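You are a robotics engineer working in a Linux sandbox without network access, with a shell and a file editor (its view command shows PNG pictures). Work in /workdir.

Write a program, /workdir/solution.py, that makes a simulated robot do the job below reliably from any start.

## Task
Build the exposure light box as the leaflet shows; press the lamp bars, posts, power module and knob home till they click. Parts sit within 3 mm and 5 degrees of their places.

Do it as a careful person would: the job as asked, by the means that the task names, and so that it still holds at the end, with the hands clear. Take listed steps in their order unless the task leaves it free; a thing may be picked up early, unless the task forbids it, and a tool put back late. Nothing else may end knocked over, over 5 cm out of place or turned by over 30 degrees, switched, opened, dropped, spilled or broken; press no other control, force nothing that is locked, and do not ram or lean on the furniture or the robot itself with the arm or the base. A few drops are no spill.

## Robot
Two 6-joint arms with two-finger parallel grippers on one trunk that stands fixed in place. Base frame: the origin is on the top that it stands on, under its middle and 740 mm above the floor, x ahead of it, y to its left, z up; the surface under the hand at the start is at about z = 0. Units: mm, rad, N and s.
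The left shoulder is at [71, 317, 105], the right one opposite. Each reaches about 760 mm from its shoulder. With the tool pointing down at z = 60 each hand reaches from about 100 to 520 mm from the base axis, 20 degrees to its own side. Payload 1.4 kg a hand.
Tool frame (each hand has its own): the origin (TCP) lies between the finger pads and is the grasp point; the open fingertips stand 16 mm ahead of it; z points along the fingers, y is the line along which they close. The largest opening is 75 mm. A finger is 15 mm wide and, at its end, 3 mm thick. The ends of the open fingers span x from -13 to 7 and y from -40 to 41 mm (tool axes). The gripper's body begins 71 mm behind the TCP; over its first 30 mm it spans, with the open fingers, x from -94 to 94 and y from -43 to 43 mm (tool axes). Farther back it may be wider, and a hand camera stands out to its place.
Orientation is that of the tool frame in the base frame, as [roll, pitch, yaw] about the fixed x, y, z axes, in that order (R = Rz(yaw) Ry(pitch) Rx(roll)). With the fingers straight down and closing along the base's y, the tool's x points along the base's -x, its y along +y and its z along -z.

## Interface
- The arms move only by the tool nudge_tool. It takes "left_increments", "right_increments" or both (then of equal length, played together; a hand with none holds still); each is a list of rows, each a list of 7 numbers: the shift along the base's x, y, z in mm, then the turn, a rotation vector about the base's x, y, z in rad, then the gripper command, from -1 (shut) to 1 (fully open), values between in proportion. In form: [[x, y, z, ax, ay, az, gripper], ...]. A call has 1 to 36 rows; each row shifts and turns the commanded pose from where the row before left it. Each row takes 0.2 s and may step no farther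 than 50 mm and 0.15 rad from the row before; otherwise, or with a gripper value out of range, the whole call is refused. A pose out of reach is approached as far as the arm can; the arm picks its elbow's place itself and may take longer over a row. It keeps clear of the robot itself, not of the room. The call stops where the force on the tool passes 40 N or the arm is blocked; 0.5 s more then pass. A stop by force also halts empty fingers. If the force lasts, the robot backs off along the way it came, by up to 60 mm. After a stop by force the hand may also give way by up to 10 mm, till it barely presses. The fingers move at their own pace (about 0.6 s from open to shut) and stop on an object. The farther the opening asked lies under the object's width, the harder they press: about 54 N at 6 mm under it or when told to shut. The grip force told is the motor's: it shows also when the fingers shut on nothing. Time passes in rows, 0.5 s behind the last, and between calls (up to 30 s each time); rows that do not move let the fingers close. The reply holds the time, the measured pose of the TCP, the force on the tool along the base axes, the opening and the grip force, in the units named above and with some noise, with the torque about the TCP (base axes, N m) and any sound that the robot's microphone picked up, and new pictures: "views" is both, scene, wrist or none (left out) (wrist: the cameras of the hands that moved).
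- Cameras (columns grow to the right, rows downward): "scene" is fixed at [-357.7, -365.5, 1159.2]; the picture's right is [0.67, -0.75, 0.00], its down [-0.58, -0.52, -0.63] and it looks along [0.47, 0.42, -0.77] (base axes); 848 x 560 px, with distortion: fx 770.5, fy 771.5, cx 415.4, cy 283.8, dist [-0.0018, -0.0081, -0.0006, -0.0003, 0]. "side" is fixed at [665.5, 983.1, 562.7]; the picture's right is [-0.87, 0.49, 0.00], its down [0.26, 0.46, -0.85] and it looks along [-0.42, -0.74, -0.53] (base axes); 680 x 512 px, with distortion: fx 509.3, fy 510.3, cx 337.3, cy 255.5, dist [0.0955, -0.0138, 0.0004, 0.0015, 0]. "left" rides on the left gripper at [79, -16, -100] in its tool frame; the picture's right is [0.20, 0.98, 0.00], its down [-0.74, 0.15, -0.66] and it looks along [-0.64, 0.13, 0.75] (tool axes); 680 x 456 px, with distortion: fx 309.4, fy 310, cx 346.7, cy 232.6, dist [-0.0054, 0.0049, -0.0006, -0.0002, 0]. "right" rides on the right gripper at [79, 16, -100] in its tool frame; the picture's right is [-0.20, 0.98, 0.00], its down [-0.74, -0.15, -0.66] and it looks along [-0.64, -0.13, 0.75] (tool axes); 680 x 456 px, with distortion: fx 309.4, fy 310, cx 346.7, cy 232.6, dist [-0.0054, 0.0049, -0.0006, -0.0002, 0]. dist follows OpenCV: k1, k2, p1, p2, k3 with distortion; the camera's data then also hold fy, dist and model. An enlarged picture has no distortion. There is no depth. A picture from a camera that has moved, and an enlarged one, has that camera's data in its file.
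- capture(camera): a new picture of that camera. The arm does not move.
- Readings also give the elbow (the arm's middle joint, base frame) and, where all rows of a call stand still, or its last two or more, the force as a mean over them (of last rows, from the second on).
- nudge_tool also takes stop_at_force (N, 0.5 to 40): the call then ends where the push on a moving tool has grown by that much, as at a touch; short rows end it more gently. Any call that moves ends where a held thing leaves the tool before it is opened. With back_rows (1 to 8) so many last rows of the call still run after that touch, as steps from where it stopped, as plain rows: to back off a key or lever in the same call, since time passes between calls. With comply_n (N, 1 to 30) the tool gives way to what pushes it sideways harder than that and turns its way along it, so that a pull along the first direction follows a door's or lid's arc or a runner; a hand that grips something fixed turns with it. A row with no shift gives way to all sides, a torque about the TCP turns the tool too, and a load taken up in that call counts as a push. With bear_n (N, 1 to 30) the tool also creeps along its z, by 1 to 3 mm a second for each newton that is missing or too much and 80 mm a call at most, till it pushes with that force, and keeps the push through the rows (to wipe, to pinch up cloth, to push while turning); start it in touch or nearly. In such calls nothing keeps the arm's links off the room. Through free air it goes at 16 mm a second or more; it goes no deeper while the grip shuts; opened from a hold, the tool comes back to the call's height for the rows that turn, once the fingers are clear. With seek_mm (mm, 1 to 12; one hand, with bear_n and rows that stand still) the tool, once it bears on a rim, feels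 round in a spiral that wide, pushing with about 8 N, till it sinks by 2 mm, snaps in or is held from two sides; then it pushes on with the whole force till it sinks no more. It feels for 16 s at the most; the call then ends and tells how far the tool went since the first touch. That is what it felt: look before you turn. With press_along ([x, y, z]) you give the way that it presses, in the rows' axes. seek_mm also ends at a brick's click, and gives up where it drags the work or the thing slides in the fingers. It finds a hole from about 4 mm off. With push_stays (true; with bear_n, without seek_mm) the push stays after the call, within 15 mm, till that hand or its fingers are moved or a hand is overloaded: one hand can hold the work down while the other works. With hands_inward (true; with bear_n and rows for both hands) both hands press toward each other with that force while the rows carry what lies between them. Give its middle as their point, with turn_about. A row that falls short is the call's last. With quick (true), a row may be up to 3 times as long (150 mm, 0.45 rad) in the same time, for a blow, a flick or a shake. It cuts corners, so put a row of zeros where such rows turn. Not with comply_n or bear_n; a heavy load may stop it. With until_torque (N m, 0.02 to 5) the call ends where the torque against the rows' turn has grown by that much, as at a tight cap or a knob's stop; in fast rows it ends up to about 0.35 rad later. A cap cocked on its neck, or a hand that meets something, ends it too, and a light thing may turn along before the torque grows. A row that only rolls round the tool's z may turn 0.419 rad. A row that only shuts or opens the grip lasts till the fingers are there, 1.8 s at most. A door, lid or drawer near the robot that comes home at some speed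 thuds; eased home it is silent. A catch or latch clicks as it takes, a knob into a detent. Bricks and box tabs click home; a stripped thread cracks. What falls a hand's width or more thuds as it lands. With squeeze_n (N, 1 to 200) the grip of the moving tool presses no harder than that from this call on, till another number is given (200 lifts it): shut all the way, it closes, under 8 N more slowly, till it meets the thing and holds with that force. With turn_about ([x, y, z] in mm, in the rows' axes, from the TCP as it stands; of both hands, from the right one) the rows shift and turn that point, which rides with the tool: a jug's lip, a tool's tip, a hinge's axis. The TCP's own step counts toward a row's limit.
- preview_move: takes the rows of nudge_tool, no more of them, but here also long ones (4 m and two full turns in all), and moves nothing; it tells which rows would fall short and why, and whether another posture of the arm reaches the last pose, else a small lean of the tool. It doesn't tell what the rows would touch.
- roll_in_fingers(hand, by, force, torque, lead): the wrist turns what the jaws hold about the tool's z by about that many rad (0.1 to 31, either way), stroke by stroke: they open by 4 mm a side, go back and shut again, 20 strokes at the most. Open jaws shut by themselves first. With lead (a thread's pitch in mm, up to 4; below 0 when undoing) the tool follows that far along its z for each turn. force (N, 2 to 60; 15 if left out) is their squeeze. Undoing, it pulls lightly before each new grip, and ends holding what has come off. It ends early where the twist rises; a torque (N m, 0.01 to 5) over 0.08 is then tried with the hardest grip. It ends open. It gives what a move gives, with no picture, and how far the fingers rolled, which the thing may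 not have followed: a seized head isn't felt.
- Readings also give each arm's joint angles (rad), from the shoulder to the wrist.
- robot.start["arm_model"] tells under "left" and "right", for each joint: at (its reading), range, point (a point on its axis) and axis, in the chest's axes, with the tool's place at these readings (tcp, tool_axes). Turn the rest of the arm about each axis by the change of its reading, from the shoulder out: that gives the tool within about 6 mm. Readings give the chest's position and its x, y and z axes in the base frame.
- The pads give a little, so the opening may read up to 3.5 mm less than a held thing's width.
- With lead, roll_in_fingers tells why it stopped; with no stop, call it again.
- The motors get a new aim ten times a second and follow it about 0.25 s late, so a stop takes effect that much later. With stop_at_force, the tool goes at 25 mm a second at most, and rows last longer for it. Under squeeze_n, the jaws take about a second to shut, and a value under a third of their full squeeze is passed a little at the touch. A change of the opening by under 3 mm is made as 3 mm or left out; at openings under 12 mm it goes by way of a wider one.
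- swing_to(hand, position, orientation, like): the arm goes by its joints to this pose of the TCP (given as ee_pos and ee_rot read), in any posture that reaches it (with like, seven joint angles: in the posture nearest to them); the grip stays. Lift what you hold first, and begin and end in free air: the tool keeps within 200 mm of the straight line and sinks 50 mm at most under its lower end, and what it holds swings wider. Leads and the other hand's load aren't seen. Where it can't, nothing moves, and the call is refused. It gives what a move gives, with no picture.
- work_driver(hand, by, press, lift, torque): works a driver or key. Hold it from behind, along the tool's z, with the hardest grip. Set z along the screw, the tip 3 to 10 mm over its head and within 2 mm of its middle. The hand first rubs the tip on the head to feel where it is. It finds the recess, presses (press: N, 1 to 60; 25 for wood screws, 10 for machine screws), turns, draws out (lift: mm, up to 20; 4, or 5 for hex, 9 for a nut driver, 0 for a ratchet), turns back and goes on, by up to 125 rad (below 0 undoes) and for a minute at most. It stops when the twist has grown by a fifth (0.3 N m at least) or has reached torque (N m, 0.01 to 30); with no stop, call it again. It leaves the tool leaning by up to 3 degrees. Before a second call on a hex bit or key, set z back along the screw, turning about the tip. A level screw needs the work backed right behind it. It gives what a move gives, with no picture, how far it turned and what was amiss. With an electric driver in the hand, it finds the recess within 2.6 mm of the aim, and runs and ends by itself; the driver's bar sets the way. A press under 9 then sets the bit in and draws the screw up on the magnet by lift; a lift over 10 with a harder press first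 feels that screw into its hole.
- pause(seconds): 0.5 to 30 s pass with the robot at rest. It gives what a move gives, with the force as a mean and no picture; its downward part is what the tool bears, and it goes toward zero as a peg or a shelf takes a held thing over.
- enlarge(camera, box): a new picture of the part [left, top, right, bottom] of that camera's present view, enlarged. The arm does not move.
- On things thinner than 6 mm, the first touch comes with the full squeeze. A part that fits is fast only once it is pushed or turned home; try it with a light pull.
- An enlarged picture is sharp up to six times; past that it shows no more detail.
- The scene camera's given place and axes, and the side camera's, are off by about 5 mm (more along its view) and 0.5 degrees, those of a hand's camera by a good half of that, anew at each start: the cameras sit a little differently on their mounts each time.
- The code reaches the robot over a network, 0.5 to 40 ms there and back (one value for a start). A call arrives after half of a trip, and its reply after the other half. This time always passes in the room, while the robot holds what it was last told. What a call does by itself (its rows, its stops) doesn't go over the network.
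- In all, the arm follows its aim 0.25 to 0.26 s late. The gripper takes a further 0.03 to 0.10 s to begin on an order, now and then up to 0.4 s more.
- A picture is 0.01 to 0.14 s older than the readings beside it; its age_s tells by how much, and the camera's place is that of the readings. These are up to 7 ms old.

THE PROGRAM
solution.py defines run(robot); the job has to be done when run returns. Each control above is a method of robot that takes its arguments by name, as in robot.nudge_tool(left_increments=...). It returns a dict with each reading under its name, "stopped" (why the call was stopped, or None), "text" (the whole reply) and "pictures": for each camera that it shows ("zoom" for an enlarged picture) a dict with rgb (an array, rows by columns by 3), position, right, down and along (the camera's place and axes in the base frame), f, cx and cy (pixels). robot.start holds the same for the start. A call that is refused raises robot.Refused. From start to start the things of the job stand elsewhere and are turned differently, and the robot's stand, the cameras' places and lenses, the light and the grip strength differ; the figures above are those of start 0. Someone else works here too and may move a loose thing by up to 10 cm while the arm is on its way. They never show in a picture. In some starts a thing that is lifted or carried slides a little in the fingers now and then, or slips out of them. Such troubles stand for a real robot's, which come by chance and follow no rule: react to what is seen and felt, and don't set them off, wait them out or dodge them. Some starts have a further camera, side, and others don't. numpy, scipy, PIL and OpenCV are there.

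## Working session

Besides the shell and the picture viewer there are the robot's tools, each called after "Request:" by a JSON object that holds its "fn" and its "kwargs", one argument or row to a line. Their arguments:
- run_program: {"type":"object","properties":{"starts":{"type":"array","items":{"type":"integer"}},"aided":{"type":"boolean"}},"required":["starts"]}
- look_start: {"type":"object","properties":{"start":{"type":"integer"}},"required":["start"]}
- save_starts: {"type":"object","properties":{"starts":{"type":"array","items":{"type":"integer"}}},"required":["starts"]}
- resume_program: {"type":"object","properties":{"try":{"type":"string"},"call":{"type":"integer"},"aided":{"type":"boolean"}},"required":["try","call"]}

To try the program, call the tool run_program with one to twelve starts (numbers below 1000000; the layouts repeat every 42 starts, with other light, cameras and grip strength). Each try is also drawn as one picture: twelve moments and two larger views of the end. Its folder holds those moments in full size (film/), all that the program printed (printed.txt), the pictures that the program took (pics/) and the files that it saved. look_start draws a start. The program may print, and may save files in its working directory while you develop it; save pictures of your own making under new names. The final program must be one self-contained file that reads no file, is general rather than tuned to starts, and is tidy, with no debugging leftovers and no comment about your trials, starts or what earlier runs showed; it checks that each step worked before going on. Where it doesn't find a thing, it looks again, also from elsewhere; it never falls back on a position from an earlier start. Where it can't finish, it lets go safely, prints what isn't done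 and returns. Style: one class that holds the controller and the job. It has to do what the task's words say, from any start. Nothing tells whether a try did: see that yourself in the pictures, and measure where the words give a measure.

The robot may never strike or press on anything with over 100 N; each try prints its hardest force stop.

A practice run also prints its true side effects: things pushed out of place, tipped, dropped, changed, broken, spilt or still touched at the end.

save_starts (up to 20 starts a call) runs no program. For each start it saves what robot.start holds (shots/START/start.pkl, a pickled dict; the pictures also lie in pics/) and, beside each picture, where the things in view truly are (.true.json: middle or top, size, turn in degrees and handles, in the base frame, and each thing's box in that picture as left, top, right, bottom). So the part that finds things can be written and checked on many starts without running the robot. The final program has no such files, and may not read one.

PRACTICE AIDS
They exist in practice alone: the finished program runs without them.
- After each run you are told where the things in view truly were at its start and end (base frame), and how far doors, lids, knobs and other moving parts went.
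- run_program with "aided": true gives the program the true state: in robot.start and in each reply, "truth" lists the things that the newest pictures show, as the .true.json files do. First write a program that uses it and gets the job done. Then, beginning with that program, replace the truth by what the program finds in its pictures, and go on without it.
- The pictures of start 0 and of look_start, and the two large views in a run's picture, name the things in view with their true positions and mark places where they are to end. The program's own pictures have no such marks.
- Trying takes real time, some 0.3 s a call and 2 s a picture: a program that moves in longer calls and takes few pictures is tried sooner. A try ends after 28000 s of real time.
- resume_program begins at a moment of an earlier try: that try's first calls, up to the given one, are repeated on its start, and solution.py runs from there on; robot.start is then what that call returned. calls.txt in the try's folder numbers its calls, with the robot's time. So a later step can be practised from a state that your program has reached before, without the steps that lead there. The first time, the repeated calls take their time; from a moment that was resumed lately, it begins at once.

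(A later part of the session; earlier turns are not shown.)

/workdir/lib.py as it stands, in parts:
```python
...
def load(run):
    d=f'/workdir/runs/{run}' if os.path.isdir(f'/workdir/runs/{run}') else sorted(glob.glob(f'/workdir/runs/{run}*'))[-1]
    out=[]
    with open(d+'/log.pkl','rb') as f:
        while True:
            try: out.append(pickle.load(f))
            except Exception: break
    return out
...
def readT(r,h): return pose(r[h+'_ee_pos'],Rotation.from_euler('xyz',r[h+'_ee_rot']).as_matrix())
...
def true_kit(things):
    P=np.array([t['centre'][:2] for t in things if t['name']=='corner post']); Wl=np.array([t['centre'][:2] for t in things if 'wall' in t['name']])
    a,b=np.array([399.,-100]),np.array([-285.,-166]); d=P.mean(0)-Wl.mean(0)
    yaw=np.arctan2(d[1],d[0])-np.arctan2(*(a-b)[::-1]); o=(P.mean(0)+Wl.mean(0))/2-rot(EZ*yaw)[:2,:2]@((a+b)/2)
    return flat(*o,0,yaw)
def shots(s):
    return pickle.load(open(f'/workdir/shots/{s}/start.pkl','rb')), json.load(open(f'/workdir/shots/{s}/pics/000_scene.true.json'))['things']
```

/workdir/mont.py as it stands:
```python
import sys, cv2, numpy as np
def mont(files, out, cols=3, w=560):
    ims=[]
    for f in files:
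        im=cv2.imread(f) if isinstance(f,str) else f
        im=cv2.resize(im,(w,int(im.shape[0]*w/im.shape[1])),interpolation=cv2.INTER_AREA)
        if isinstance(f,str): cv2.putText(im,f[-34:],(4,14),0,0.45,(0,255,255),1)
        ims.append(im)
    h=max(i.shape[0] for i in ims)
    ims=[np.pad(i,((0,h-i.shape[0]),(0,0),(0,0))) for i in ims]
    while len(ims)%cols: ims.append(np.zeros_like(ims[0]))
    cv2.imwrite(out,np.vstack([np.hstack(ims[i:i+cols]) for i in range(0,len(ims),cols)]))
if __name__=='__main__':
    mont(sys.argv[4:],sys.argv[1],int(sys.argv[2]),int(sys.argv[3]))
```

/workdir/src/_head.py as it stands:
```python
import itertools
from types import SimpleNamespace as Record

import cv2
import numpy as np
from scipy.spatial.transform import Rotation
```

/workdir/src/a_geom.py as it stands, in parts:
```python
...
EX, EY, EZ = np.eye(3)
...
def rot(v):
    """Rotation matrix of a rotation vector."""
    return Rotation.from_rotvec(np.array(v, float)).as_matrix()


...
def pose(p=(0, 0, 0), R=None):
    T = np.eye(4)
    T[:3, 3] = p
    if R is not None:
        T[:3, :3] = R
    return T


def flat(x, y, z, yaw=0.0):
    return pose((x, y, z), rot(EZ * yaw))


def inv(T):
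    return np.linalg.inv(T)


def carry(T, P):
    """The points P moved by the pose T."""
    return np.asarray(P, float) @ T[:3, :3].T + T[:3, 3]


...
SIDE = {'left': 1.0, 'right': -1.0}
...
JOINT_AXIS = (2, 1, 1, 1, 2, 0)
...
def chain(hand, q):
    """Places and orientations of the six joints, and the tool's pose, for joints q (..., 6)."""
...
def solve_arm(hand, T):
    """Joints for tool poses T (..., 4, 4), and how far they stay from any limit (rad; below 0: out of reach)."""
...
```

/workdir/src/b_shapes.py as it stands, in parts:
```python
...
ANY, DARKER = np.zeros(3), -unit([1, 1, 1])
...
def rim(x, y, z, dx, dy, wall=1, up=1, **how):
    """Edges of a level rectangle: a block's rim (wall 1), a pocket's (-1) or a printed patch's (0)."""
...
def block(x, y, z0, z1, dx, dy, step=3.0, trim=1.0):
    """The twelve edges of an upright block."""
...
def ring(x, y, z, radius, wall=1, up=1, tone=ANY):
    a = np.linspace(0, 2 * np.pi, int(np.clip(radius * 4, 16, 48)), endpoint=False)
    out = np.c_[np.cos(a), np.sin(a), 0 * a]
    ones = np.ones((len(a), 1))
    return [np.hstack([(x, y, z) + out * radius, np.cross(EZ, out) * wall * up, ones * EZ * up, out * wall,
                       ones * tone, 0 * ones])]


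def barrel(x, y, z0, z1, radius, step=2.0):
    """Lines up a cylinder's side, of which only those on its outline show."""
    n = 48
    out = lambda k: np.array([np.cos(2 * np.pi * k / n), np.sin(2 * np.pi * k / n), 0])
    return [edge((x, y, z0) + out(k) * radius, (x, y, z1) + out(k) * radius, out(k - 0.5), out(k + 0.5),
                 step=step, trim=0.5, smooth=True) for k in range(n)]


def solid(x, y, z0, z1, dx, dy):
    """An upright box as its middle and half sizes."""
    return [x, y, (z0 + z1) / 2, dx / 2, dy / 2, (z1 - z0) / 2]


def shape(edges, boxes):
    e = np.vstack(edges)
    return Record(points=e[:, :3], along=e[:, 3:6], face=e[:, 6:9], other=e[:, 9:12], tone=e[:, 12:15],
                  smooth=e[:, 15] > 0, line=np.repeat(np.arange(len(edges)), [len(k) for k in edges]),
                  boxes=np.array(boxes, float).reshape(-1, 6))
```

```bash
cd /workdir; cat >> src/a_geom.py <<'EOF'


def joint_axes(turns):
    return np.stack([turns[..., j, :, k] for j, k in enumerate(JOINT_AXIS)], -2)


def joint_torques(hand, q, point, force, torque=(0, 0, 0)):
    """What a force (N) at a point and a torque (N m) come to about each joint (N m)."""
    places, turns, _ = chain(hand, q)
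    return ((np.cross(point - places, force) / 1000 + torque) * joint_axes(turns)).sum(-1)
EOF
cat > t6.py <<'EOF'
from lib import *
h='left'
def series(run,stop):
    L=load(run); cmd=readT(L[0][3],h); out=[]
    for n,name,kw,r,dt in L[1:stop]:
        if name!='nudge_tool': continue
        for row in kw['left_increments']: cmd=pose(cmd[:3,3]+row[:3],rot(row[3:6])@cmd[:3,:3])
        T=readT(r,h); q=solve_arm(h,T)[0]
        out.append((solve_arm(h,cmd)[0],q,-joint_torques(h,q,T[:3,3],r[h+'_ft_force'],r[h+'_ft_torque'])))
    return [np.array(a) for a in zip(*out)]
c,q,t=series('006',12); print(np.c_[(c-q)*1000,t])
c,q,t=series('004',99); d=c-q
for j in range(6):
    p=np.polyfit(d[:,j],t[:,j],1); s=np.sign(np.diff(q[:,j],prepend=0))[4:32]
    print(j,'kp',p,'res',np.std(t[:,j]-np.polyval(p,d[:,j])).round(3),'lag',np.polyfit(s,d[4:32,j]*1000,1),np.std(d[4:32,j]-np.polyval(np.polyfit(s,d[4:32,j],1),s))*1000)
np.set_printoptions(precision=1)
print(np.c_[np.diff(c,axis=0),np.diff(q,axis=0),d[1:]][30:46]*1000)
EOF
python3 t6.py
```

```text
[[  0.78  -5.88  -4.67   1.58  -0.86  -2.54   0.01  -0.24  -0.3   -0.15   0.02   0.04]
 [ -6.05   3.8   -9.69   7.1    6.89   1.34   0.27   0.3    0.73   0.55   0.15   0.03]
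 [ -4.84  -7.91   9.75 -10.4    7.7   -6.39  -0.14   0.2    0.24   0.09  -0.06   0.  ]
 [ -6.54   0.8   10.62 -10.4    8.92  -6.21  -0.26  -0.01   0.13   0.09  -0.09  -0.01]
 [ -3.99   2.43   6.49  -8.05   8.28  -5.     0.09   1.01   1.     0.25  -0.    -0.  ]
 [ -2.32  13.92  12.44 -19.01   4.96  -4.33   0.02   1.62   1.41   0.26  -0.01  -0.02]
 [ -1.68  27.79  13.57 -23.06   3.18  -5.13   0.06   1.78   0.94  -0.21  -0.04  -0.01]
 [ -2.15  35.53  20.99 -25.83   3.1   -6.09  -0.1    2.25   1.44  -0.03  -0.1   -0.06]
 [ -1.19  45.17  25.92 -28.48   0.91  -5.1    0.19   3.3    1.85  -0.23  -0.01  -0.05]
 [ -0.61  55.15  31.23 -31.6   -0.1   -6.23   0.17   4.02   2.47  -0.07  -0.02  -0.04]
 [ -0.12  61.02  36.62 -24.23  -4.62  -6.72   0.16   4.63   2.82  -0.04  -0.06  -0.01]]
0 kp [ 8.57 -0.02] res 0.257 lag [2.85 0.93] 2.5779249730528124
1 kp [-11.    -0.04] res 0.238 lag [4.49 0.74] 3.1448418221828196
2 kp [26.78 -0.06] res 0.513 lag [ 2.67 -0.84] 4.47810246538399
3 kp [-10.5   -0.03] res 0.387 lag [1.81 0.84] 4.376667819236745
4 kp [ 6.3 -0. ] res 0.082 lag [4.43 0.12] 2.937371855492701
5 kp [1.59 0.01] res 0.056 lag [ 2.49 -0.06] 3.2056472300264556
[[  -55.    447.8  -530.1   646.9   326.3 -1359.7   -51.1   435.8  -516.4   634.3   321.  -1348.9    -1.1     9.5   -13.9    12.7     3.1    -7. ]
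 [    0.9     8.4   -12.4     3.7     0.      0.9    -0.6    16.6   -27.2    17.8     2.6    -2.9     0.4     1.3     0.9    -1.4     0.6    -3.1]
 [    0.9     8.5   -12.6     3.8     0.      0.9     0.1     7.6   -12.7     2.9    -0.2     0.7     1.3     2.1     1.     -0.5     0.8    -2.9]
 [    0.9     8.5   -12.7     3.9     0.      0.9     1.9     7.7    -9.9     2.8    -0.1    -2.2     0.2     3.     -1.9     0.7     1.      0.2]
 [    0.9     8.6   -12.9     4.      0.      0.9    -1.3    10.5   -15.4     4.7     0.      0.7     2.4     1.      0.6     0.1     1.      0.4]
 [    0.9     8.6   -13.1     4.2     0.      0.9     0.4     8.9   -13.4     4.4     0.      0.4     2.9     0.8     0.9    -0.2     1.      0.9]
 [   -0.9    -8.6    13.1    -4.2    -0.     -0.9     1.     -1.8     5.2    -2.7    -1.8     1.9     1.     -6.      8.8    -1.6     2.7    -1.9]
 [   -0.9    -8.6    12.9    -4.     -0.     -0.9    -0.4    -8.2    18.3    -4.1     0.6    -1.2     0.5    -6.4     3.3    -1.6     2.1    -1.6]
 [   -0.9    -8.5    12.7    -3.9    -0.     -0.9    -1.8    -5.1     6.6    -0.5     0.1    -0.1     1.4    -9.8     9.5    -5.      2.     -2.5]
 [   -0.9    -8.5    12.6    -3.8    -0.     -0.9     1.1    -9.4    16.8    -7.7     0.1     1.2    -0.6    -8.8     5.3    -1.1     1.9    -4.6]
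 [   -0.9    -8.4    12.4    -3.7    -0.     -0.9    -0.6   -10.2    11.6    -1.2    -0.     -0.6    -0.9    -7.      6.     -3.6     1.8    -4.9]
 [    5.1    -2.      2.9    -2.5     0.3     5.3     2.6    -0.2     1.     -1.7     0.2     2.7     1.5    -8.8     7.9    -4.5     2.     -2.4]
 [    5.1    -1.9     2.8    -2.4     0.3     5.3     4.2    -2.9     1.4     0.2     0.2     4.4     2.4    -7.9     9.3    -7.1     2.     -1.4]
 [    5.1    -1.9     2.8    -2.4     0.3     5.3     3.6    -1.4     5.6    -5.3     0.2     3.7     4.     -8.4     6.4    -4.2     2.      0.2]
 [    5.1    -1.9     2.7    -2.4     0.3     5.3     4.2     0.5    -0.6     0.9     0.4     3.8     4.9   -10.7     9.7    -7.5     1.8     1.7]
 [    5.1    -1.8     2.6    -2.4     0.2     5.3     7.1    -3.2     2.5    -3.3     0.1     7.      2.9    -9.3     9.8    -6.6     2.      0.1]]
```

```bash
cd /workdir
cat > src/c_kit.py <<'EOF'
# ---------------------------------------------------------------- the kit
# Kit axes: the origin is on the table under the middle of the box, x runs along the lamp slots, y to the back.

MAT_TOP, PLATE_TOP, POST_TOP = 9.0, 29.0, 89.0
MAT = solid(0, -68.5, 0, MAT_TOP, 890, 333)
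TABLE = solid(0, -100, -40, 0, 1500, 800)
SLOTS = (54, 18, -18, -54)
CORNERS = ((-105, 80), (105, 80), (-105, -80), (105, -80))
POCKET, SHAFT = (-55, -120), (70, -120)
LEAFLET = (pose((0, 115, 0), rot(EX * -0.52)), np.array([solid(0, 40, 0, 300, 420, 80)]))
POST_PITCH, WALL_PITCH = 55, 34


def plate_shape():
    top = rim(0, -25, PLATE_TOP, 240, 240, tone=DARKER, step=4)
    edges = [top[0], top[1], top[3]] + rim(*POCKET, PLATE_TOP, 71.9, 29.6, wall=-1, tone=DARKER)
    for y in SLOTS:
        edges += rim(0, y, PLATE_TOP, 152, 17.8, wall=-1, tone=DARKER, step=4)
        for x in (-64, 64):
            edges += rim(x, y, 24.6, 8, 8, wall=0, tone=DARKER, step=1.5)
    for x, y in CORNERS:
        edges += rim(x, y, PLATE_TOP, 11, 11, wall=-1, tone=DARKER, step=2)
    boxes = [solid(0, y, MAT_TOP, PLATE_TOP, 240, 18) for y in (-72, -36, 0, 36, 72)]
    boxes += [solid(x, -25, MAT_TOP, PLATE_TOP, 44, 240) for x in (-98, 98)]
    return shape(edges, boxes + [solid(0, -25, MAT_TOP, 24, 240, 240)])


def bar_shape():
    edges = block(0, 0, 0, 15, 150, 16)
    for k in range(-3, 4):
        edges += rim(21 * k, 0, 16, 6.1, 6.1, tone=DARKER, step=1.5, trim=0.7)
    return shape(edges, [solid(0, 0, 0, 15, 150, 16)])


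def module_shape():
    edges = block(0, 0, 0, 24, 70, 28, step=2)
    for k in range(-4, 5):
        edges += rim(6 * k, 0, 24, 2.35, 20.3, wall=0, tone=DARKER, step=4, trim=0.6)
    return shape(edges, [solid(0, 0, 0, 24, 70, 28)])


def knob_shape():
    edges = ring(0, 0, 0, 15, up=-1) + ring(0, 0, 19.5, 13.85) + barrel(0, 0, 0, 15, 15)
    edges += ring(0, 0, 0, 3.4, wall=-1, up=-1, tone=DARKER)
    return shape(edges, [solid(0, 0, 0, 19.5, 19.5, 19.5), solid(0, 0, 0, 19, 26, 9), solid(0, 0, 0, 19, 9, 26)])


def post_shape():
    edges = barrel(0, 0, 73, 78, 3, step=1.2) + ring(0, 0, 81.2, 1.8) + block(0, 0, 0, 12, 10, 10, step=2)[4:]
    boxes = [solid(0, 0, 0, 12, 10, 10), solid(0, 0, 12, 72, 8, 8), solid(0, 0, 72, 81, 4.4, 4.4)]
    for i, j in itertools.product((-6.375, 6.375), repeat=2):
        edges += block(i, j, 12, 72, 7.25, 7.25, step=2.2)
        boxes.append(solid(i, j, 12, 72, 7.25, 7.25))
    return shape(edges, boxes)


def wall_shape(length):
    return shape(block(0, 0, 0, 59, length, 4, step=2.5, trim=0.6), [solid(0, 0, 0, 59, length, 4)])


def glass_shape():
    edges = block(0, 0, 0, 15.5, 230, 180, step=4) + rim(0, 0, 15.5, 192.1, 142.2, wall=-1, step=4)
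    edges += rim(0, 0, 3, 192.1, 142.2, wall=-1, step=12)
    for x, y in CORNERS:
        edges += ring(x, y, 15.5, 3.8, wall=-1, tone=DARKER)
    return shape(edges, [solid(0, y, 0, 15.5, 230, 19) for y in (-80.5, 80.5)]
                 + [solid(x, 0, 0, 15.5, 19, 180) for x in (-105.5, 105.5)])


def lid_shape():
    edges = block(0, 0, 6, 14, 189, 139) + block(0, 0, 14, 37.4, 69.3, 13.4, step=2, trim=3)
    return shape(edges, [solid(0, 0, 0, 14, 189, 139), solid(0, 0, 14, 37.4, 69.3, 13.4)])


def grouped(members):
    """One shape out of several, given as (shape, shift)."""
    edges = [np.c_[f.points + d, f.along, f.face, f.other, f.tone, f.smooth] for f, d in members]
    return shape(edges, np.vstack([f.boxes + np.r_[d, 0, 0, 0] for f, d in members]))


def ramp(value, low, high):
    return np.clip((value - low) / (high - low), 0, 1)


def colour_share(name, rgb):
    """How much colours, with the plate's white at 1, look like the named one (0 to 1)."""
    r, g, b = np.moveaxis(np.log(rgb + 0.03), -1, 0)
    if name == 'purple':
        return ramp(b - g, 0.15, 0.35) * ramp(r - g, 0.0, 0.12)
    if name == 'green':
        return ramp(g - r, 0.2, 0.4) * ramp(g - b, 0.1, 0.3) * (0.4 + 0.6 * ramp((g - b) - 0.5 * (g - r), -0.05, 0.08))
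    if name == 'red':
        return ramp(r - g, 0.5, 0.8) * ramp(g - b, 0.55, 0.3) * ramp(r - b, 0.3, 0.6)
    if name == 'orange':
        return ramp(r - g, 0.3, 0.5) * ramp(g - b, 0.35, 0.65)
    if name == 'wood':
        return ramp(r - b, 0.15, 0.3) * ramp(r - g, 0.55, 0.4) * ramp(r - g, -0.02, 0.06)
    grey = ramp(np.maximum(np.abs(r - g), np.abs(b - g)), 0.3, 0.15)
    if name == 'white':
        return grey * ramp(g, -0.65, -0.35)
    if name == 'black':
        return grey * ramp(g, -0.7, -1.0) * ramp(r + b - 2 * g, -0.16, -0.03)
    if name == 'grey':
        return grey * ramp(g, -1.5, -1.1) * ramp(g, 0.05, -0.1) * ramp(r + b - 2 * g, -0.1, -0.02)
    return ramp(np.maximum(np.abs(r - g), np.abs(b - g)), 0.5, 0.3) * ramp(g, -2.2, -1.5) * ramp(r - g, -0.15, -0.05)


# ---------------------------------------------------------------- the gripper

FINGER_Z = (-62, -50, -38, -25, 0, 16)
FINGER_BACK = (-94, -94, -65, -45, -21, -7)
FINGER_THICK = (23, 23, 17.5, 12.5, 6.5, 3)
FINGER_FRONT, FULL_OPEN = 6.5, 75.0
PAD = np.array([0.0, 0.0, 11.0])


def hand_balls():
    """The gripper as balls in tool axes: x, y, z, radius, and how each moves with half of the opening."""
    balls = []
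    for z in (14.5, 10, 4, -4, -14, -26, -40, -54):
        back, r = np.interp(z, FINGER_Z, FINGER_BACK), np.interp(z, FINGER_Z, FINGER_THICK) / 2
        for x, side in itertools.product(np.linspace(back + r, FINGER_FRONT - r, 3 if z > -20 else 4), (-1, 1)):
            balls.append((x, side * r, z, r, side))
    balls += [(x, y, -76, 14, 0) for x in (-83, -57, -31, -5) for y in (-32, 0, 32)]
    balls += [(-44, 0, z, 32, 0) for z in (-108, -138, -168)] + [(-82, 0, -100, 17, 0)]
    return np.array(balls + [(x, 0, -117, 15, 0) for x in (10, 35, 60)] + [(88, y, -110, 17, 0) for y in (-17, 17)])


HAND = hand_balls()
HAND_CORE = np.flatnonzero(HAND[:, 3] > 6).tolist() + [0, 1, 4, 5]
ARM_BALLS = ([(0, (0, 0, 30), 50), (1, (0, 0, 0), 52)] + [(1, (0, 0, z), 40) for z in (60, 110, 160, 210)]
             + [(2, (0, 0, 0), 54)] + [(2, (x, 0, 58), 38) for x in (45, 95, 145, 195, 245)]
             + [(3, (35, 0, 45), 36), (3, (72, 0, 68), 42)])


def robot_balls(hand, q, opening):
    """Middles and radii of the balls that cover an arm (first those of the gripper), and the tool's pose."""
    places, turns, T = chain(hand, q)
    local = HAND[:, :3] + np.outer(HAND[:, 4], EY) * opening / 2
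    arm = np.stack([places[..., j, :] + turns[..., j, :, :] @ np.array(at, float) for j, at, _ in ARM_BALLS], -2)
    middles = np.concatenate([local @ np.swapaxes(T[..., :3, :3], -1, -2) + T[..., None, :3, 3], arm], -2)
    return middles, np.r_[HAND[:, 3], [b[2] for b in ARM_BALLS]], T


def box_distance(P, box):
    d = np.abs(P - box[:3]) - box[3:]
    return np.sqrt((np.maximum(d, 0) ** 2).sum(-1)) + np.minimum(d.max(-1), 0)


def skin(boxes, step=22):
    """Points all over boxes."""
    return np.vstack([list(itertools.product(*[np.linspace(c - h, c + h, int(2 * h / step) + 2)
                                               for c, h in zip(b[:3], b[3:])])) for b in boxes])


def grasps_on(hull, box, axis, spots, weight=0.0, lean=np.pi, penalty=0.0):
    """Ways to pinch a box of a part across one axis, with the pads' ends at the given spots."""
    box, close = np.array(box), np.eye(3)[axis]
    pad = np.array([(x, 0, z) for z in np.arange(-9, 16, 2.0) for x in np.arange(-20.5, FINGER_FRONT, 2.0)
                    if x > np.interp(z, FINGER_Z, FINGER_BACK)])
    body = HAND[HAND[:, 2] < -50]
    found = []
    for spot, angle, side in itertools.product(spots, np.radians(np.arange(-170, 181, 10)), (1, -1)):
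        z = rot(close * angle) @ (-EZ if axis < 2 else EY)
        R = np.array([np.cross(close * side, z), close * side, z]).T
        G = pose(np.array(spot) - R @ PAD, R)
        touch = carry(G, pad)[box_distance(carry(G, pad), box) < 0]
        if abs(angle) > lean or len(touch) < 14:
            continue
        if min((box_distance(carry(G, body[:, :3]), b) - body[:, 3]).min() for b in hull) > 3:
            lever = touch.mean(0) - box[:3]
            cost = 25 / len(touch) + 0.7 * angle ** 2 * (axis < 2) + weight * np.hypot(*lever[:2]) + penalty
            found.append(np.r_[G.ravel(), 2 * box[3 + axis], cost])
    return found


def kind(name, form, colour, seats, entry, clicks, grasps, hull=None, turns=2, rests=(), play=1.0):
    """A sort of part. entry: how far it goes into its seat; turns: its symmetry; rests: how else it can lie."""
    hull = form.boxes if hull is None else np.array(hull)
    g = np.array([row for how in grasps for row in grasps_on(hull, *how)])
    return Record(name=name, form=form, colour=colour, seats=[flat(*s) for s in seats], entry=entry, clicks=clicks,
                  hull=hull, skin=skin(hull), middle=(skin(hull).min(0) + skin(hull).max(0)) / 2, play=play,
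                  grasps=g[:, :16].reshape(-1, 4, 4), widths=g[:, 16], costs=g[:, 17],
                  turns=[flat(0, 0, 0, 2 * np.pi * k / turns) for k in range(turns)],
                  rests=[np.eye(3)] + [rot(EX * np.pi / 2 * k) for k in rests])


def kit_kinds():
    """The parts in the leaflet's order."""
    bar, module, glass, lid = bar_shape(), module_shape(), glass_shape(), lid_shape()
    knob, post = solid(0, 0, 0, 20, 30, 30), solid(0, 0, 12, 72, 20, 20)
    along = lambda xs, zs, y=0: [(x, y, z) for x in xs for z in zs]

    def wall(name, length, colour, seats):
        form = wall_shape(length)
        spots = along(np.linspace(-1, 1, 7) * (length / 2 - 28), (41, 51))
        return kind(name, form, colour, seats, 60, False, [(form.boxes[0], 1, spots, 0.006, 1.45)],
                    rests=(1,), play=0.75)

    return [
        kind('lamp bar', bar, 'purple', [(0, y, 24) for y in SLOTS], 5, True,
             [(bar.boxes[0], 1, along((-44, -22, 0, 22, 44), (11.5, 13, 14.5)), 0.02),
              (bar.boxes[0], 2, [(0, -5, 7.5), (0, 5, 7.5)], 0, np.pi, 1)], rests=(1, 2)),
        kind('power module', module, 'green', [(*POCKET, 24)], 5, True,
             [(module.boxes[0], 1, along((-12, 0, 12), (14, 17)), 0.03),
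              (module.boxes[0], 2, [(0, -7, 12), (0, 7, 12)], 0, np.pi, 1)], rests=(1, 2)),
        kind('timer knob', knob_shape(), 'red', [(*SHAFT, PLATE_TOP)], 14, True,
             [(knob, 1, along((0,), (9, 11.5)))], hull=[solid(0, 0, 0, 20, 29, 29)], turns=24, rests=(1, 2)),
        kind('corner post', post_shape(), 'metal', [(x, y, PLATE_TOP - 12) for x, y in CORNERS], 12, True,
             [(post, 1, along((0,), (40, 50, 60)))], turns=4, rests=(1,), play=0.5,
             hull=[post, solid(0, 0, 0, 12, 10, 10), solid(0, 0, 72, 81, 6, 6)]),
        wall('long wall', 200, 'black', [(0, y, PLATE_TOP) for y in (80, -80)]),
        wall('short wall', 150, 'orange', [(x, 0, PLATE_TOP, np.pi / 2) for x in (-105, 105)]),
        kind('glass top', glass, 'grey', [(0, 0, POST_TOP)], 9, False,
             [(glass.boxes[0], 1, along((-60, -30, 0, 30, 60), (12.5, 14, 15.5), -80.5), 0.04, 1.3),
              (glass.boxes[2], 0, [(-105.5, y, z) for y in (-40, -20, 0, 20, 40) for z in (12.5, 14, 15.5)],
               0.04, 1.3, 1)], hull=[*glass.boxes, solid(0, 0, 0, 6, 192, 142)], play=1.5),
        kind('pressure lid', lid, 'wood', [(0, 0, POST_TOP + 6)], 10, False,
             [(lid.boxes[1], 1, along((-18, 0, 18), (24, 28)), 0.03, 1.3)], play=1.5),
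    ]
EOF
cat > t7.py <<'EOF'
from lib import *
import time; t=time.time(); KINDS=kit_kinds(); print(time.time()-t,[(k.name,len(k.grasps)) for k in KINDS])
def clear(hand,q,op,bodies):
    M,r,T=robot_balls(hand,q,op); keep=np.r_[:len(HAND),len(HAND)+2:len(r)]; M=M[:,keep]; r=r[keep]; d=np.full(len(q),99.)
    for B,boxes in bodies:
        P=carry(inv(B),M)
        for b in boxes: d=np.minimum(d,(box_distance(P,np.array(b))-r).min(1))
    return d
for n in (0,2,5,6,8,11,12,13,19,21,25):
    st,th=shots(n); K=true_kit(th); bodies=[(K,[TABLE,MAT,solid(0,-25,9,29,240,240)]),(K@LEAFLET[0],LEAFLET[1])]; line=''
    for k in KINDS:
        for S in k.seats:
            s=''
            for h in SIDE:
                best=None
                for Y in k.turns:
                    T=K@S@Y@k.grasps; U=T.copy(); U[:,2,3]+=k.entry+12
                    q,m=solve_arm(h,T); ok=np.flatnonzero((m>.05)&(solve_arm(h,U)[1]>.05))
                    if len(ok): ok=ok[clear(h,q[ok],k.widths[0]+8,bodies)>1]
                    if len(ok):
                        i=ok[k.costs[ok].argmin()]
                        if best is None or k.costs[i]<best[0]: best=(k.costs[i],np.degrees(np.arcsin(T[i][2,0])),np.abs(carry(k.grasps[i],PAD)[:2]))
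                if best: s+=f'{h[0]}{best[1]:.0f}/{best[2][0]:.0f}'
            line+=(s or 'XXX')+' '; bodies.append((K@S,k.hull))
        line+='| '
    print(n,line)
EOF
python3 t7.py
```

```text
0.5824644565582275 [('lamp bar', 854), ('power module', 576), ('timer knob', 144), ('corner post', 206), ('long wall', 302), ('short wall', 342), ('glass top', 652), ('pressure lid', 140)]
0 XXX l0/0r-50/44 l0/0r-50/22 l0/0r-50/0 | l-10/0r-50/12 | l0/0r-30/0 | l-30/0 l-30/0r-50/0 l-10/0 l-10/0r-30/0 | r-70/48 l10/48r-50/24 | l-20/0 l-20/0r-60/16 | l10/0r-50/0 | r-70/0 | 
2 l-50/44r10/0 l-50/0r0/0 l-50/0r0/0 l-40/0r0/0 | l-20/0r-10/0 | l-50/0r0/0 | l-50/0r-30/0 r-20/0 l-20/0r-10/0 r-10/0 | l-70/24 l-40/24r0/0 | l-40/31r-20/0 r-10/16 | l-50/0r10/0 | l-60/0 | 
5 l0/0r-40/0 l0/0r-20/22 l0/0r-20/0 l0/0r-10/0 | l-10/0r-20/0 | l0/0r0/0 | l-20/0r-60/0 l30/0r-20/0 l-10/0r-40/0 l-10/0r-10/0 | l-60/0r-50/0 l10/0r-20/0 | l-10/0 l-30/0r-20/0 | l10/0r-20/0 | l-30/0r-40/0 | 
6 r10/0 r0/0 l-50/22r0/0 l-50/22r0/0 | l-40/0r-10/0 | r0/0 | l-60/0r-20/0 r-30/0 l-30/0r-10/0 r-10/0 | l-70/48 l-60/0r0/0 | r-10/16 r-20/0 | l-60/0r10/0 | l-70/0 | 
8 l-30/0r30/0 l-20/0r10/0 l-20/0r0/0 l-10/0r0/0 | l-10/0r-10/0 | l10/0r0/0 | l-20/0r-50/0 l-60/0r-30/0 l-10/0r-10/0 l-30/0r-10/0 | l-50/0 l-20/0r10/0 | l-20/0r-40/0 r-20/0 | l-20/0r10/0 | l-30/0r30/18 | 
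11 l30/0r-50/44 l10/0r-50/44 l0/0r-50/44 l0/0r-50/44 | l-10/0 | l0/0r-50/0 | l-50/0 l-30/0r-50/0 l-20/0 l-10/0r-40/0 | r-60/48 l10/0r-60/24 | l-40/0 l-20/0 | l10/0r-70/0 | l30/18r-70/0 | 
12 l10/0 l0/0 l0/0 l0/0r-50/44 | l-10/0 | l0/0r-40/0 | l-30/0 l-20/0r-60/0 l-10/0 l-10/0r-40/0 | XXX l0/0r-60/24 | l-20/0 l-10/16 | l10/0r-70/0 | r-70/18 | 
13 XXX r0/0 l-50/44r0/0 l-50/22r0/0 | l-40/0r-10/0 | r0/0 | l-60/0r-30/0 r-30/0 l-40/0r-10/0 r-10/0 | XXX l-60/0r10/24 | r-20/0 r-20/0 | l-60/0r10/0 | l-70/0 | 
19 l0/0r-50/0 l0/0r-40/0 l0/0r-30/0 l0/0r-20/22 | l-10/0r-30/0 | l0/0r0/0 | l-20/0 l-30/0r-40/0 l-10/0r-50/0 l-10/0r-10/0 | r-60/0 l0/0r-30/24 | l-10/0 l-20/0r-30/0 | l10/0r-30/0 | l20/0r-50/0 | 
21 l0/0r-40/0 l0/0r-20/22 l0/0r-20/0 l0/0r-20/0 | l-10/0r-20/0 | l0/0r0/0 | l-20/0r-60/0 l-30/0r-20/0 l-10/0r-40/0 l-10/0r-10/0 | r-50/0 l0/0r-30/0 | l-10/0 l-20/16r-20/0 | l10/0r-20/0 | l-30/0r-40/0 | 
25 XXX l10/0r-50/44 l0/0r-50/44 l0/0r-50/44 | l-10/0 | l0/0r-40/0 | l-50/0 l-30/0r-50/0 l-20/0 l-10/0r-40/0 | r-70/24 l10/0r-60/24 | l-40/0 l-20/0 | l10/0r-70/0 | l30/18r-70/0 | 
```

```bash
cd /workdir && ls && cat src/_head.py src/a_geom.py src/b_shapes.py
```

```text
S.pkl
e1.py
e2.py
e3.py
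lib.py
m1.png
m2.png
mont.py
obs0.pkl
pics
rec.py
runs
shots
solution.py
src
src_patch.py
start0
t1.py
t2.py
t3.py
t4.py
t5.py
t6.py
t7.py
# Notes (keep up to date)
Leaflet order: 4 lamp bars; knob+power module; 4 posts; 2 long (black) walls; 2 short (orange) walls; glass top; lid.
shots/0..29 = saved starts (layouts 30..41 not yet seen).  mont.py: python3 mont.py out.png cols width files...
import itertools
from types import SimpleNamespace as Record

import cv2
import numpy as np
from scipy.spatial.transform import Rotation

# ---------------------------------------------------------------- poses

EX, EY, EZ = np.eye(3)


def unit(v):
    return np.asarray(v, float) / (np.linalg.norm(v, axis=-1, keepdims=True) + 1e-12)


def rot(v):
    """Rotation matrix of a rotation vector."""
    return Rotation.from_rotvec(np.array(v, float)).as_matrix()


def rotvec(R):
    return Rotation.from_matrix(np.array(R)[..., :3, :3]).as_rotvec()


def pose(p=(0, 0, 0), R=None):
    T = np.eye(4)
    T[:3, 3] = p
    if R is not None:
        T[:3, :3] = R
    return T


def flat(x, y, z, yaw=0.0):
    return pose((x, y, z), rot(EZ * yaw))


def inv(T):
    return np.linalg.inv(T)


def carry(T, P):
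    """The points P moved by the pose T."""
    return np.asarray(P, float) @ T[:3, :3].T + T[:3, 3]


def nudged(T, d):
    """T shifted by d[:3] and turned by d[3:], both in its own axes."""
    return T @ pose(d[:3], rot(d[3:]))


def gap(A, B):
    """Shift and turn from pose A to pose B, in A's axes."""
    D = inv(A) @ B
    return np.r_[D[:3, 3], rotvec(D)]


def shifted(T, d):
    return pose(T[:3, 3] + d, T[:3, :3])


def heading(T):
    return np.arctan2(T[1, 0], T[0, 0])


# ---------------------------------------------------------------- arms

SIDE = {'left': 1.0, 'right': -1.0}
ARM_FOOT = {h: np.array([60.0, 300.0 * s, 0.0]) for h, s in SIDE.items()}
SHOULDER = np.array([20.0, 0.0, 105.0])
UPPER, FORE, WRIST = 264.0, np.array([245.0, 0.0, 60.0]), 74.0
TCP_FROM_WRIST = np.array([44.0, 0.0, 166.3])
TOOL_AT_ZERO = np.array([[0.0, 0, 1], [0, 1, 0], [-1, 0, 0]])
JOINT_LOW = np.array([-2.4, -1.536, -1.30, -1.536, -1.536, -2.059])
JOINT_HIGH = np.array([2.4, 2.059, 1.483, 1.536, 1.536, 2.059])
JOINT_AXIS = (2, 1, 1, 1, 2, 0)


def joints_of(hand, angles):
    """The six joints, counted alike for both arms, from the robot's seven readings."""
    a, s = angles, -SIDE[hand]
    return np.array([s * a[0], a[1], a[3] - np.pi / 2, a[4], -s * (a[5] - np.pi / 2), s * a[6]])


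def about(axis, angle):
    """Rotations about a coordinate axis, for an array of angles."""
    i, j = (axis + 1) % 3, (axis + 2) % 3
    R = np.zeros(np.shape(angle) + (3, 3))
    R[..., axis, axis] = 1
    R[..., i, i] = R[..., j, j] = np.cos(angle)
    R[..., j, i] = np.sin(angle)
    R[..., i, j] = -R[..., j, i]
    return R


def chain(hand, q):
    """Places and orientations of the six joints, and the tool's pose, for joints q (..., 6)."""
    q = np.asarray(q, float)
    links = (SHOULDER, EZ * UPPER, FORE, EX * WRIST, np.zeros(3), TOOL_AT_ZERO @ TCP_FROM_WRIST)
    R, p = np.eye(3), ARM_FOOT[hand] + np.zeros(q.shape[:-1] + (3,))
    places, turns = [], []
    for j, link in enumerate(links):
        R = R @ about(JOINT_AXIS[j], q[..., j])
        places.append(p)
        turns.append(R)
        p = p + R @ link
    T = np.zeros(q.shape[:-1] + (4, 4))
    T[..., :3, :3], T[..., :3, 3], T[..., 3, 3] = R @ TOOL_AT_ZERO, p, 1
    return np.stack(places, -2), np.stack(turns, -3), T


def tool_pose(hand, q):
    return chain(hand, q)[2]


def solve_arm(hand, T):
    """Joints for tool poses T (..., 4, 4), and how far they stay from any limit (rad; below 0: out of reach)."""
    R = T[..., :3, :3]
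    w = T[..., :3, 3] - R @ TCP_FROM_WRIST - ARM_FOOT[hand]
    q1 = np.arctan2(w[..., 1], w[..., 0])
    M = about(2, -q1) @ R @ TOOL_AT_ZERO.T
    pitch = np.arctan2(-M[..., 2, 0], M[..., 0, 0])
    q5 = np.arcsin(np.clip(M[..., 1, 0], -1, 1))
    q6 = np.arctan2(-M[..., 1, 2], M[..., 1, 1])
    r = np.hypot(w[..., 0], w[..., 1]) - SHOULDER[0] - WRIST * np.cos(pitch)
    z = w[..., 2] - SHOULDER[2] + WRIST * np.sin(pitch)
    fore, rise = np.linalg.norm(FORE), np.arctan2(FORE[2], FORE[0])
    c = (r * r + z * z - UPPER ** 2 - fore ** 2) / (2 * UPPER * fore)
    bend = np.arccos(np.clip(c, -1, 1))
    q2 = np.arctan2(r, z) - np.arctan2(fore * np.sin(bend), UPPER + fore * np.cos(bend))
    q3 = bend + rise - np.pi / 2
    q = np.stack([q1, q2, q3, pitch - q2 - q3, q5, q6], -1)
    room = np.minimum(q - JOINT_LOW, JOINT_HIGH - q).min(-1)
    return q, np.minimum(room, 2 * (0.98 - c))


def joint_axes(turns):
    return np.stack([turns[..., j, :, k] for j, k in enumerate(JOINT_AXIS)], -2)


def joint_torques(hand, q, point, force, torque=(0, 0, 0)):
    """What a force (N) at a point and a torque (N m) come to about each joint (N m)."""
    places, turns, _ = chain(hand, q)
    return ((np.cross(point - places, force) / 1000 + torque) * joint_axes(turns)).sum(-1)
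# ---------------------------------------------------------------- shapes

ANY, DARKER = np.zeros(3), -unit([1, 1, 1])


def edge(a, b, face, other, tone=ANY, step=3.0, trim=1.0, smooth=False):
    """Points along an edge between two faces; tone is the change of colour on leaving the first face."""
    a, b = np.array(a, float), np.array(b, float)
    length = np.linalg.norm(b - a)
    n = max(2, int(length / step + 0.25))
    along = unit(b - a)
    points = a + np.outer(trim + (np.arange(n) + 0.5) / n * (length - 2 * trim), along)
    return np.hstack([points, np.tile(np.r_[along, face, other, tone, smooth], (n, 1))])


def rim(x, y, z, dx, dy, wall=1, up=1, **how):
    """Edges of a level rectangle: a block's rim (wall 1), a pocket's (-1) or a printed patch's (0)."""
    corners = [np.array([x + i * dx / 2, y + j * dy / 2, z]) for i, j in ((-1, -1), (1, -1), (1, 1), (-1, 1))]
    edges = []
    for a, b in zip(corners, corners[1:] + corners[:1]):
        out = np.cross(unit(b - a), EZ)
        ends = (a, b) if (wall > 0) == (up > 0) else (b, a)
        edges.append(edge(*ends, EZ * up, out * wall, **how))
    return edges


def block(x, y, z0, z1, dx, dy, step=3.0, trim=1.0):
    """The twelve edges of an upright block."""
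    edges = rim(x, y, z1, dx, dy, step=step, trim=trim) + rim(x, y, z0, dx, dy, up=-1, step=step, trim=trim)
    for i, j in itertools.product((-1, 1), repeat=2):
        at = (x + i * dx / 2, y + j * dy / 2)
        edges.append(edge((*at, z0), (*at, z1), EX * i, EY * j, step=step, trim=trim))
    return edges


def ring(x, y, z, radius, wall=1, up=1, tone=ANY):
    a = np.linspace(0, 2 * np.pi, int(np.clip(radius * 4, 16, 48)), endpoint=False)
    out = np.c_[np.cos(a), np.sin(a), 0 * a]
    ones = np.ones((len(a), 1))
    return [np.hstack([(x, y, z) + out * radius, np.cross(EZ, out) * wall * up, ones * EZ * up, out * wall,
                       ones * tone, 0 * ones])]


def barrel(x, y, z0, z1, radius, step=2.0):
    """Lines up a cylinder's side, of which only those on its outline show."""
    n = 48
    out = lambda k: np.array([np.cos(2 * np.pi * k / n), np.sin(2 * np.pi * k / n), 0])
    return [edge((x, y, z0) + out(k) * radius, (x, y, z1) + out(k) * radius, out(k - 0.5), out(k + 0.5),
                 step=step, trim=0.5, smooth=True) for k in range(n)]


def solid(x, y, z0, z1, dx, dy):
    """An upright box as its middle and half sizes."""
    return [x, y, (z0 + z1) / 2, dx / 2, dy / 2, (z1 - z0) / 2]


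def shape(edges, boxes):
    e = np.vstack(edges)
    return Record(points=e[:, :3], along=e[:, 3:6], face=e[:, 6:9], other=e[:, 9:12], tone=e[:, 12:15],
                  smooth=e[:, 15] > 0, line=np.repeat(np.arange(len(edges)), [len(k) for k in edges]),
                  boxes=np.array(boxes, float).reshape(-1, 6))
```

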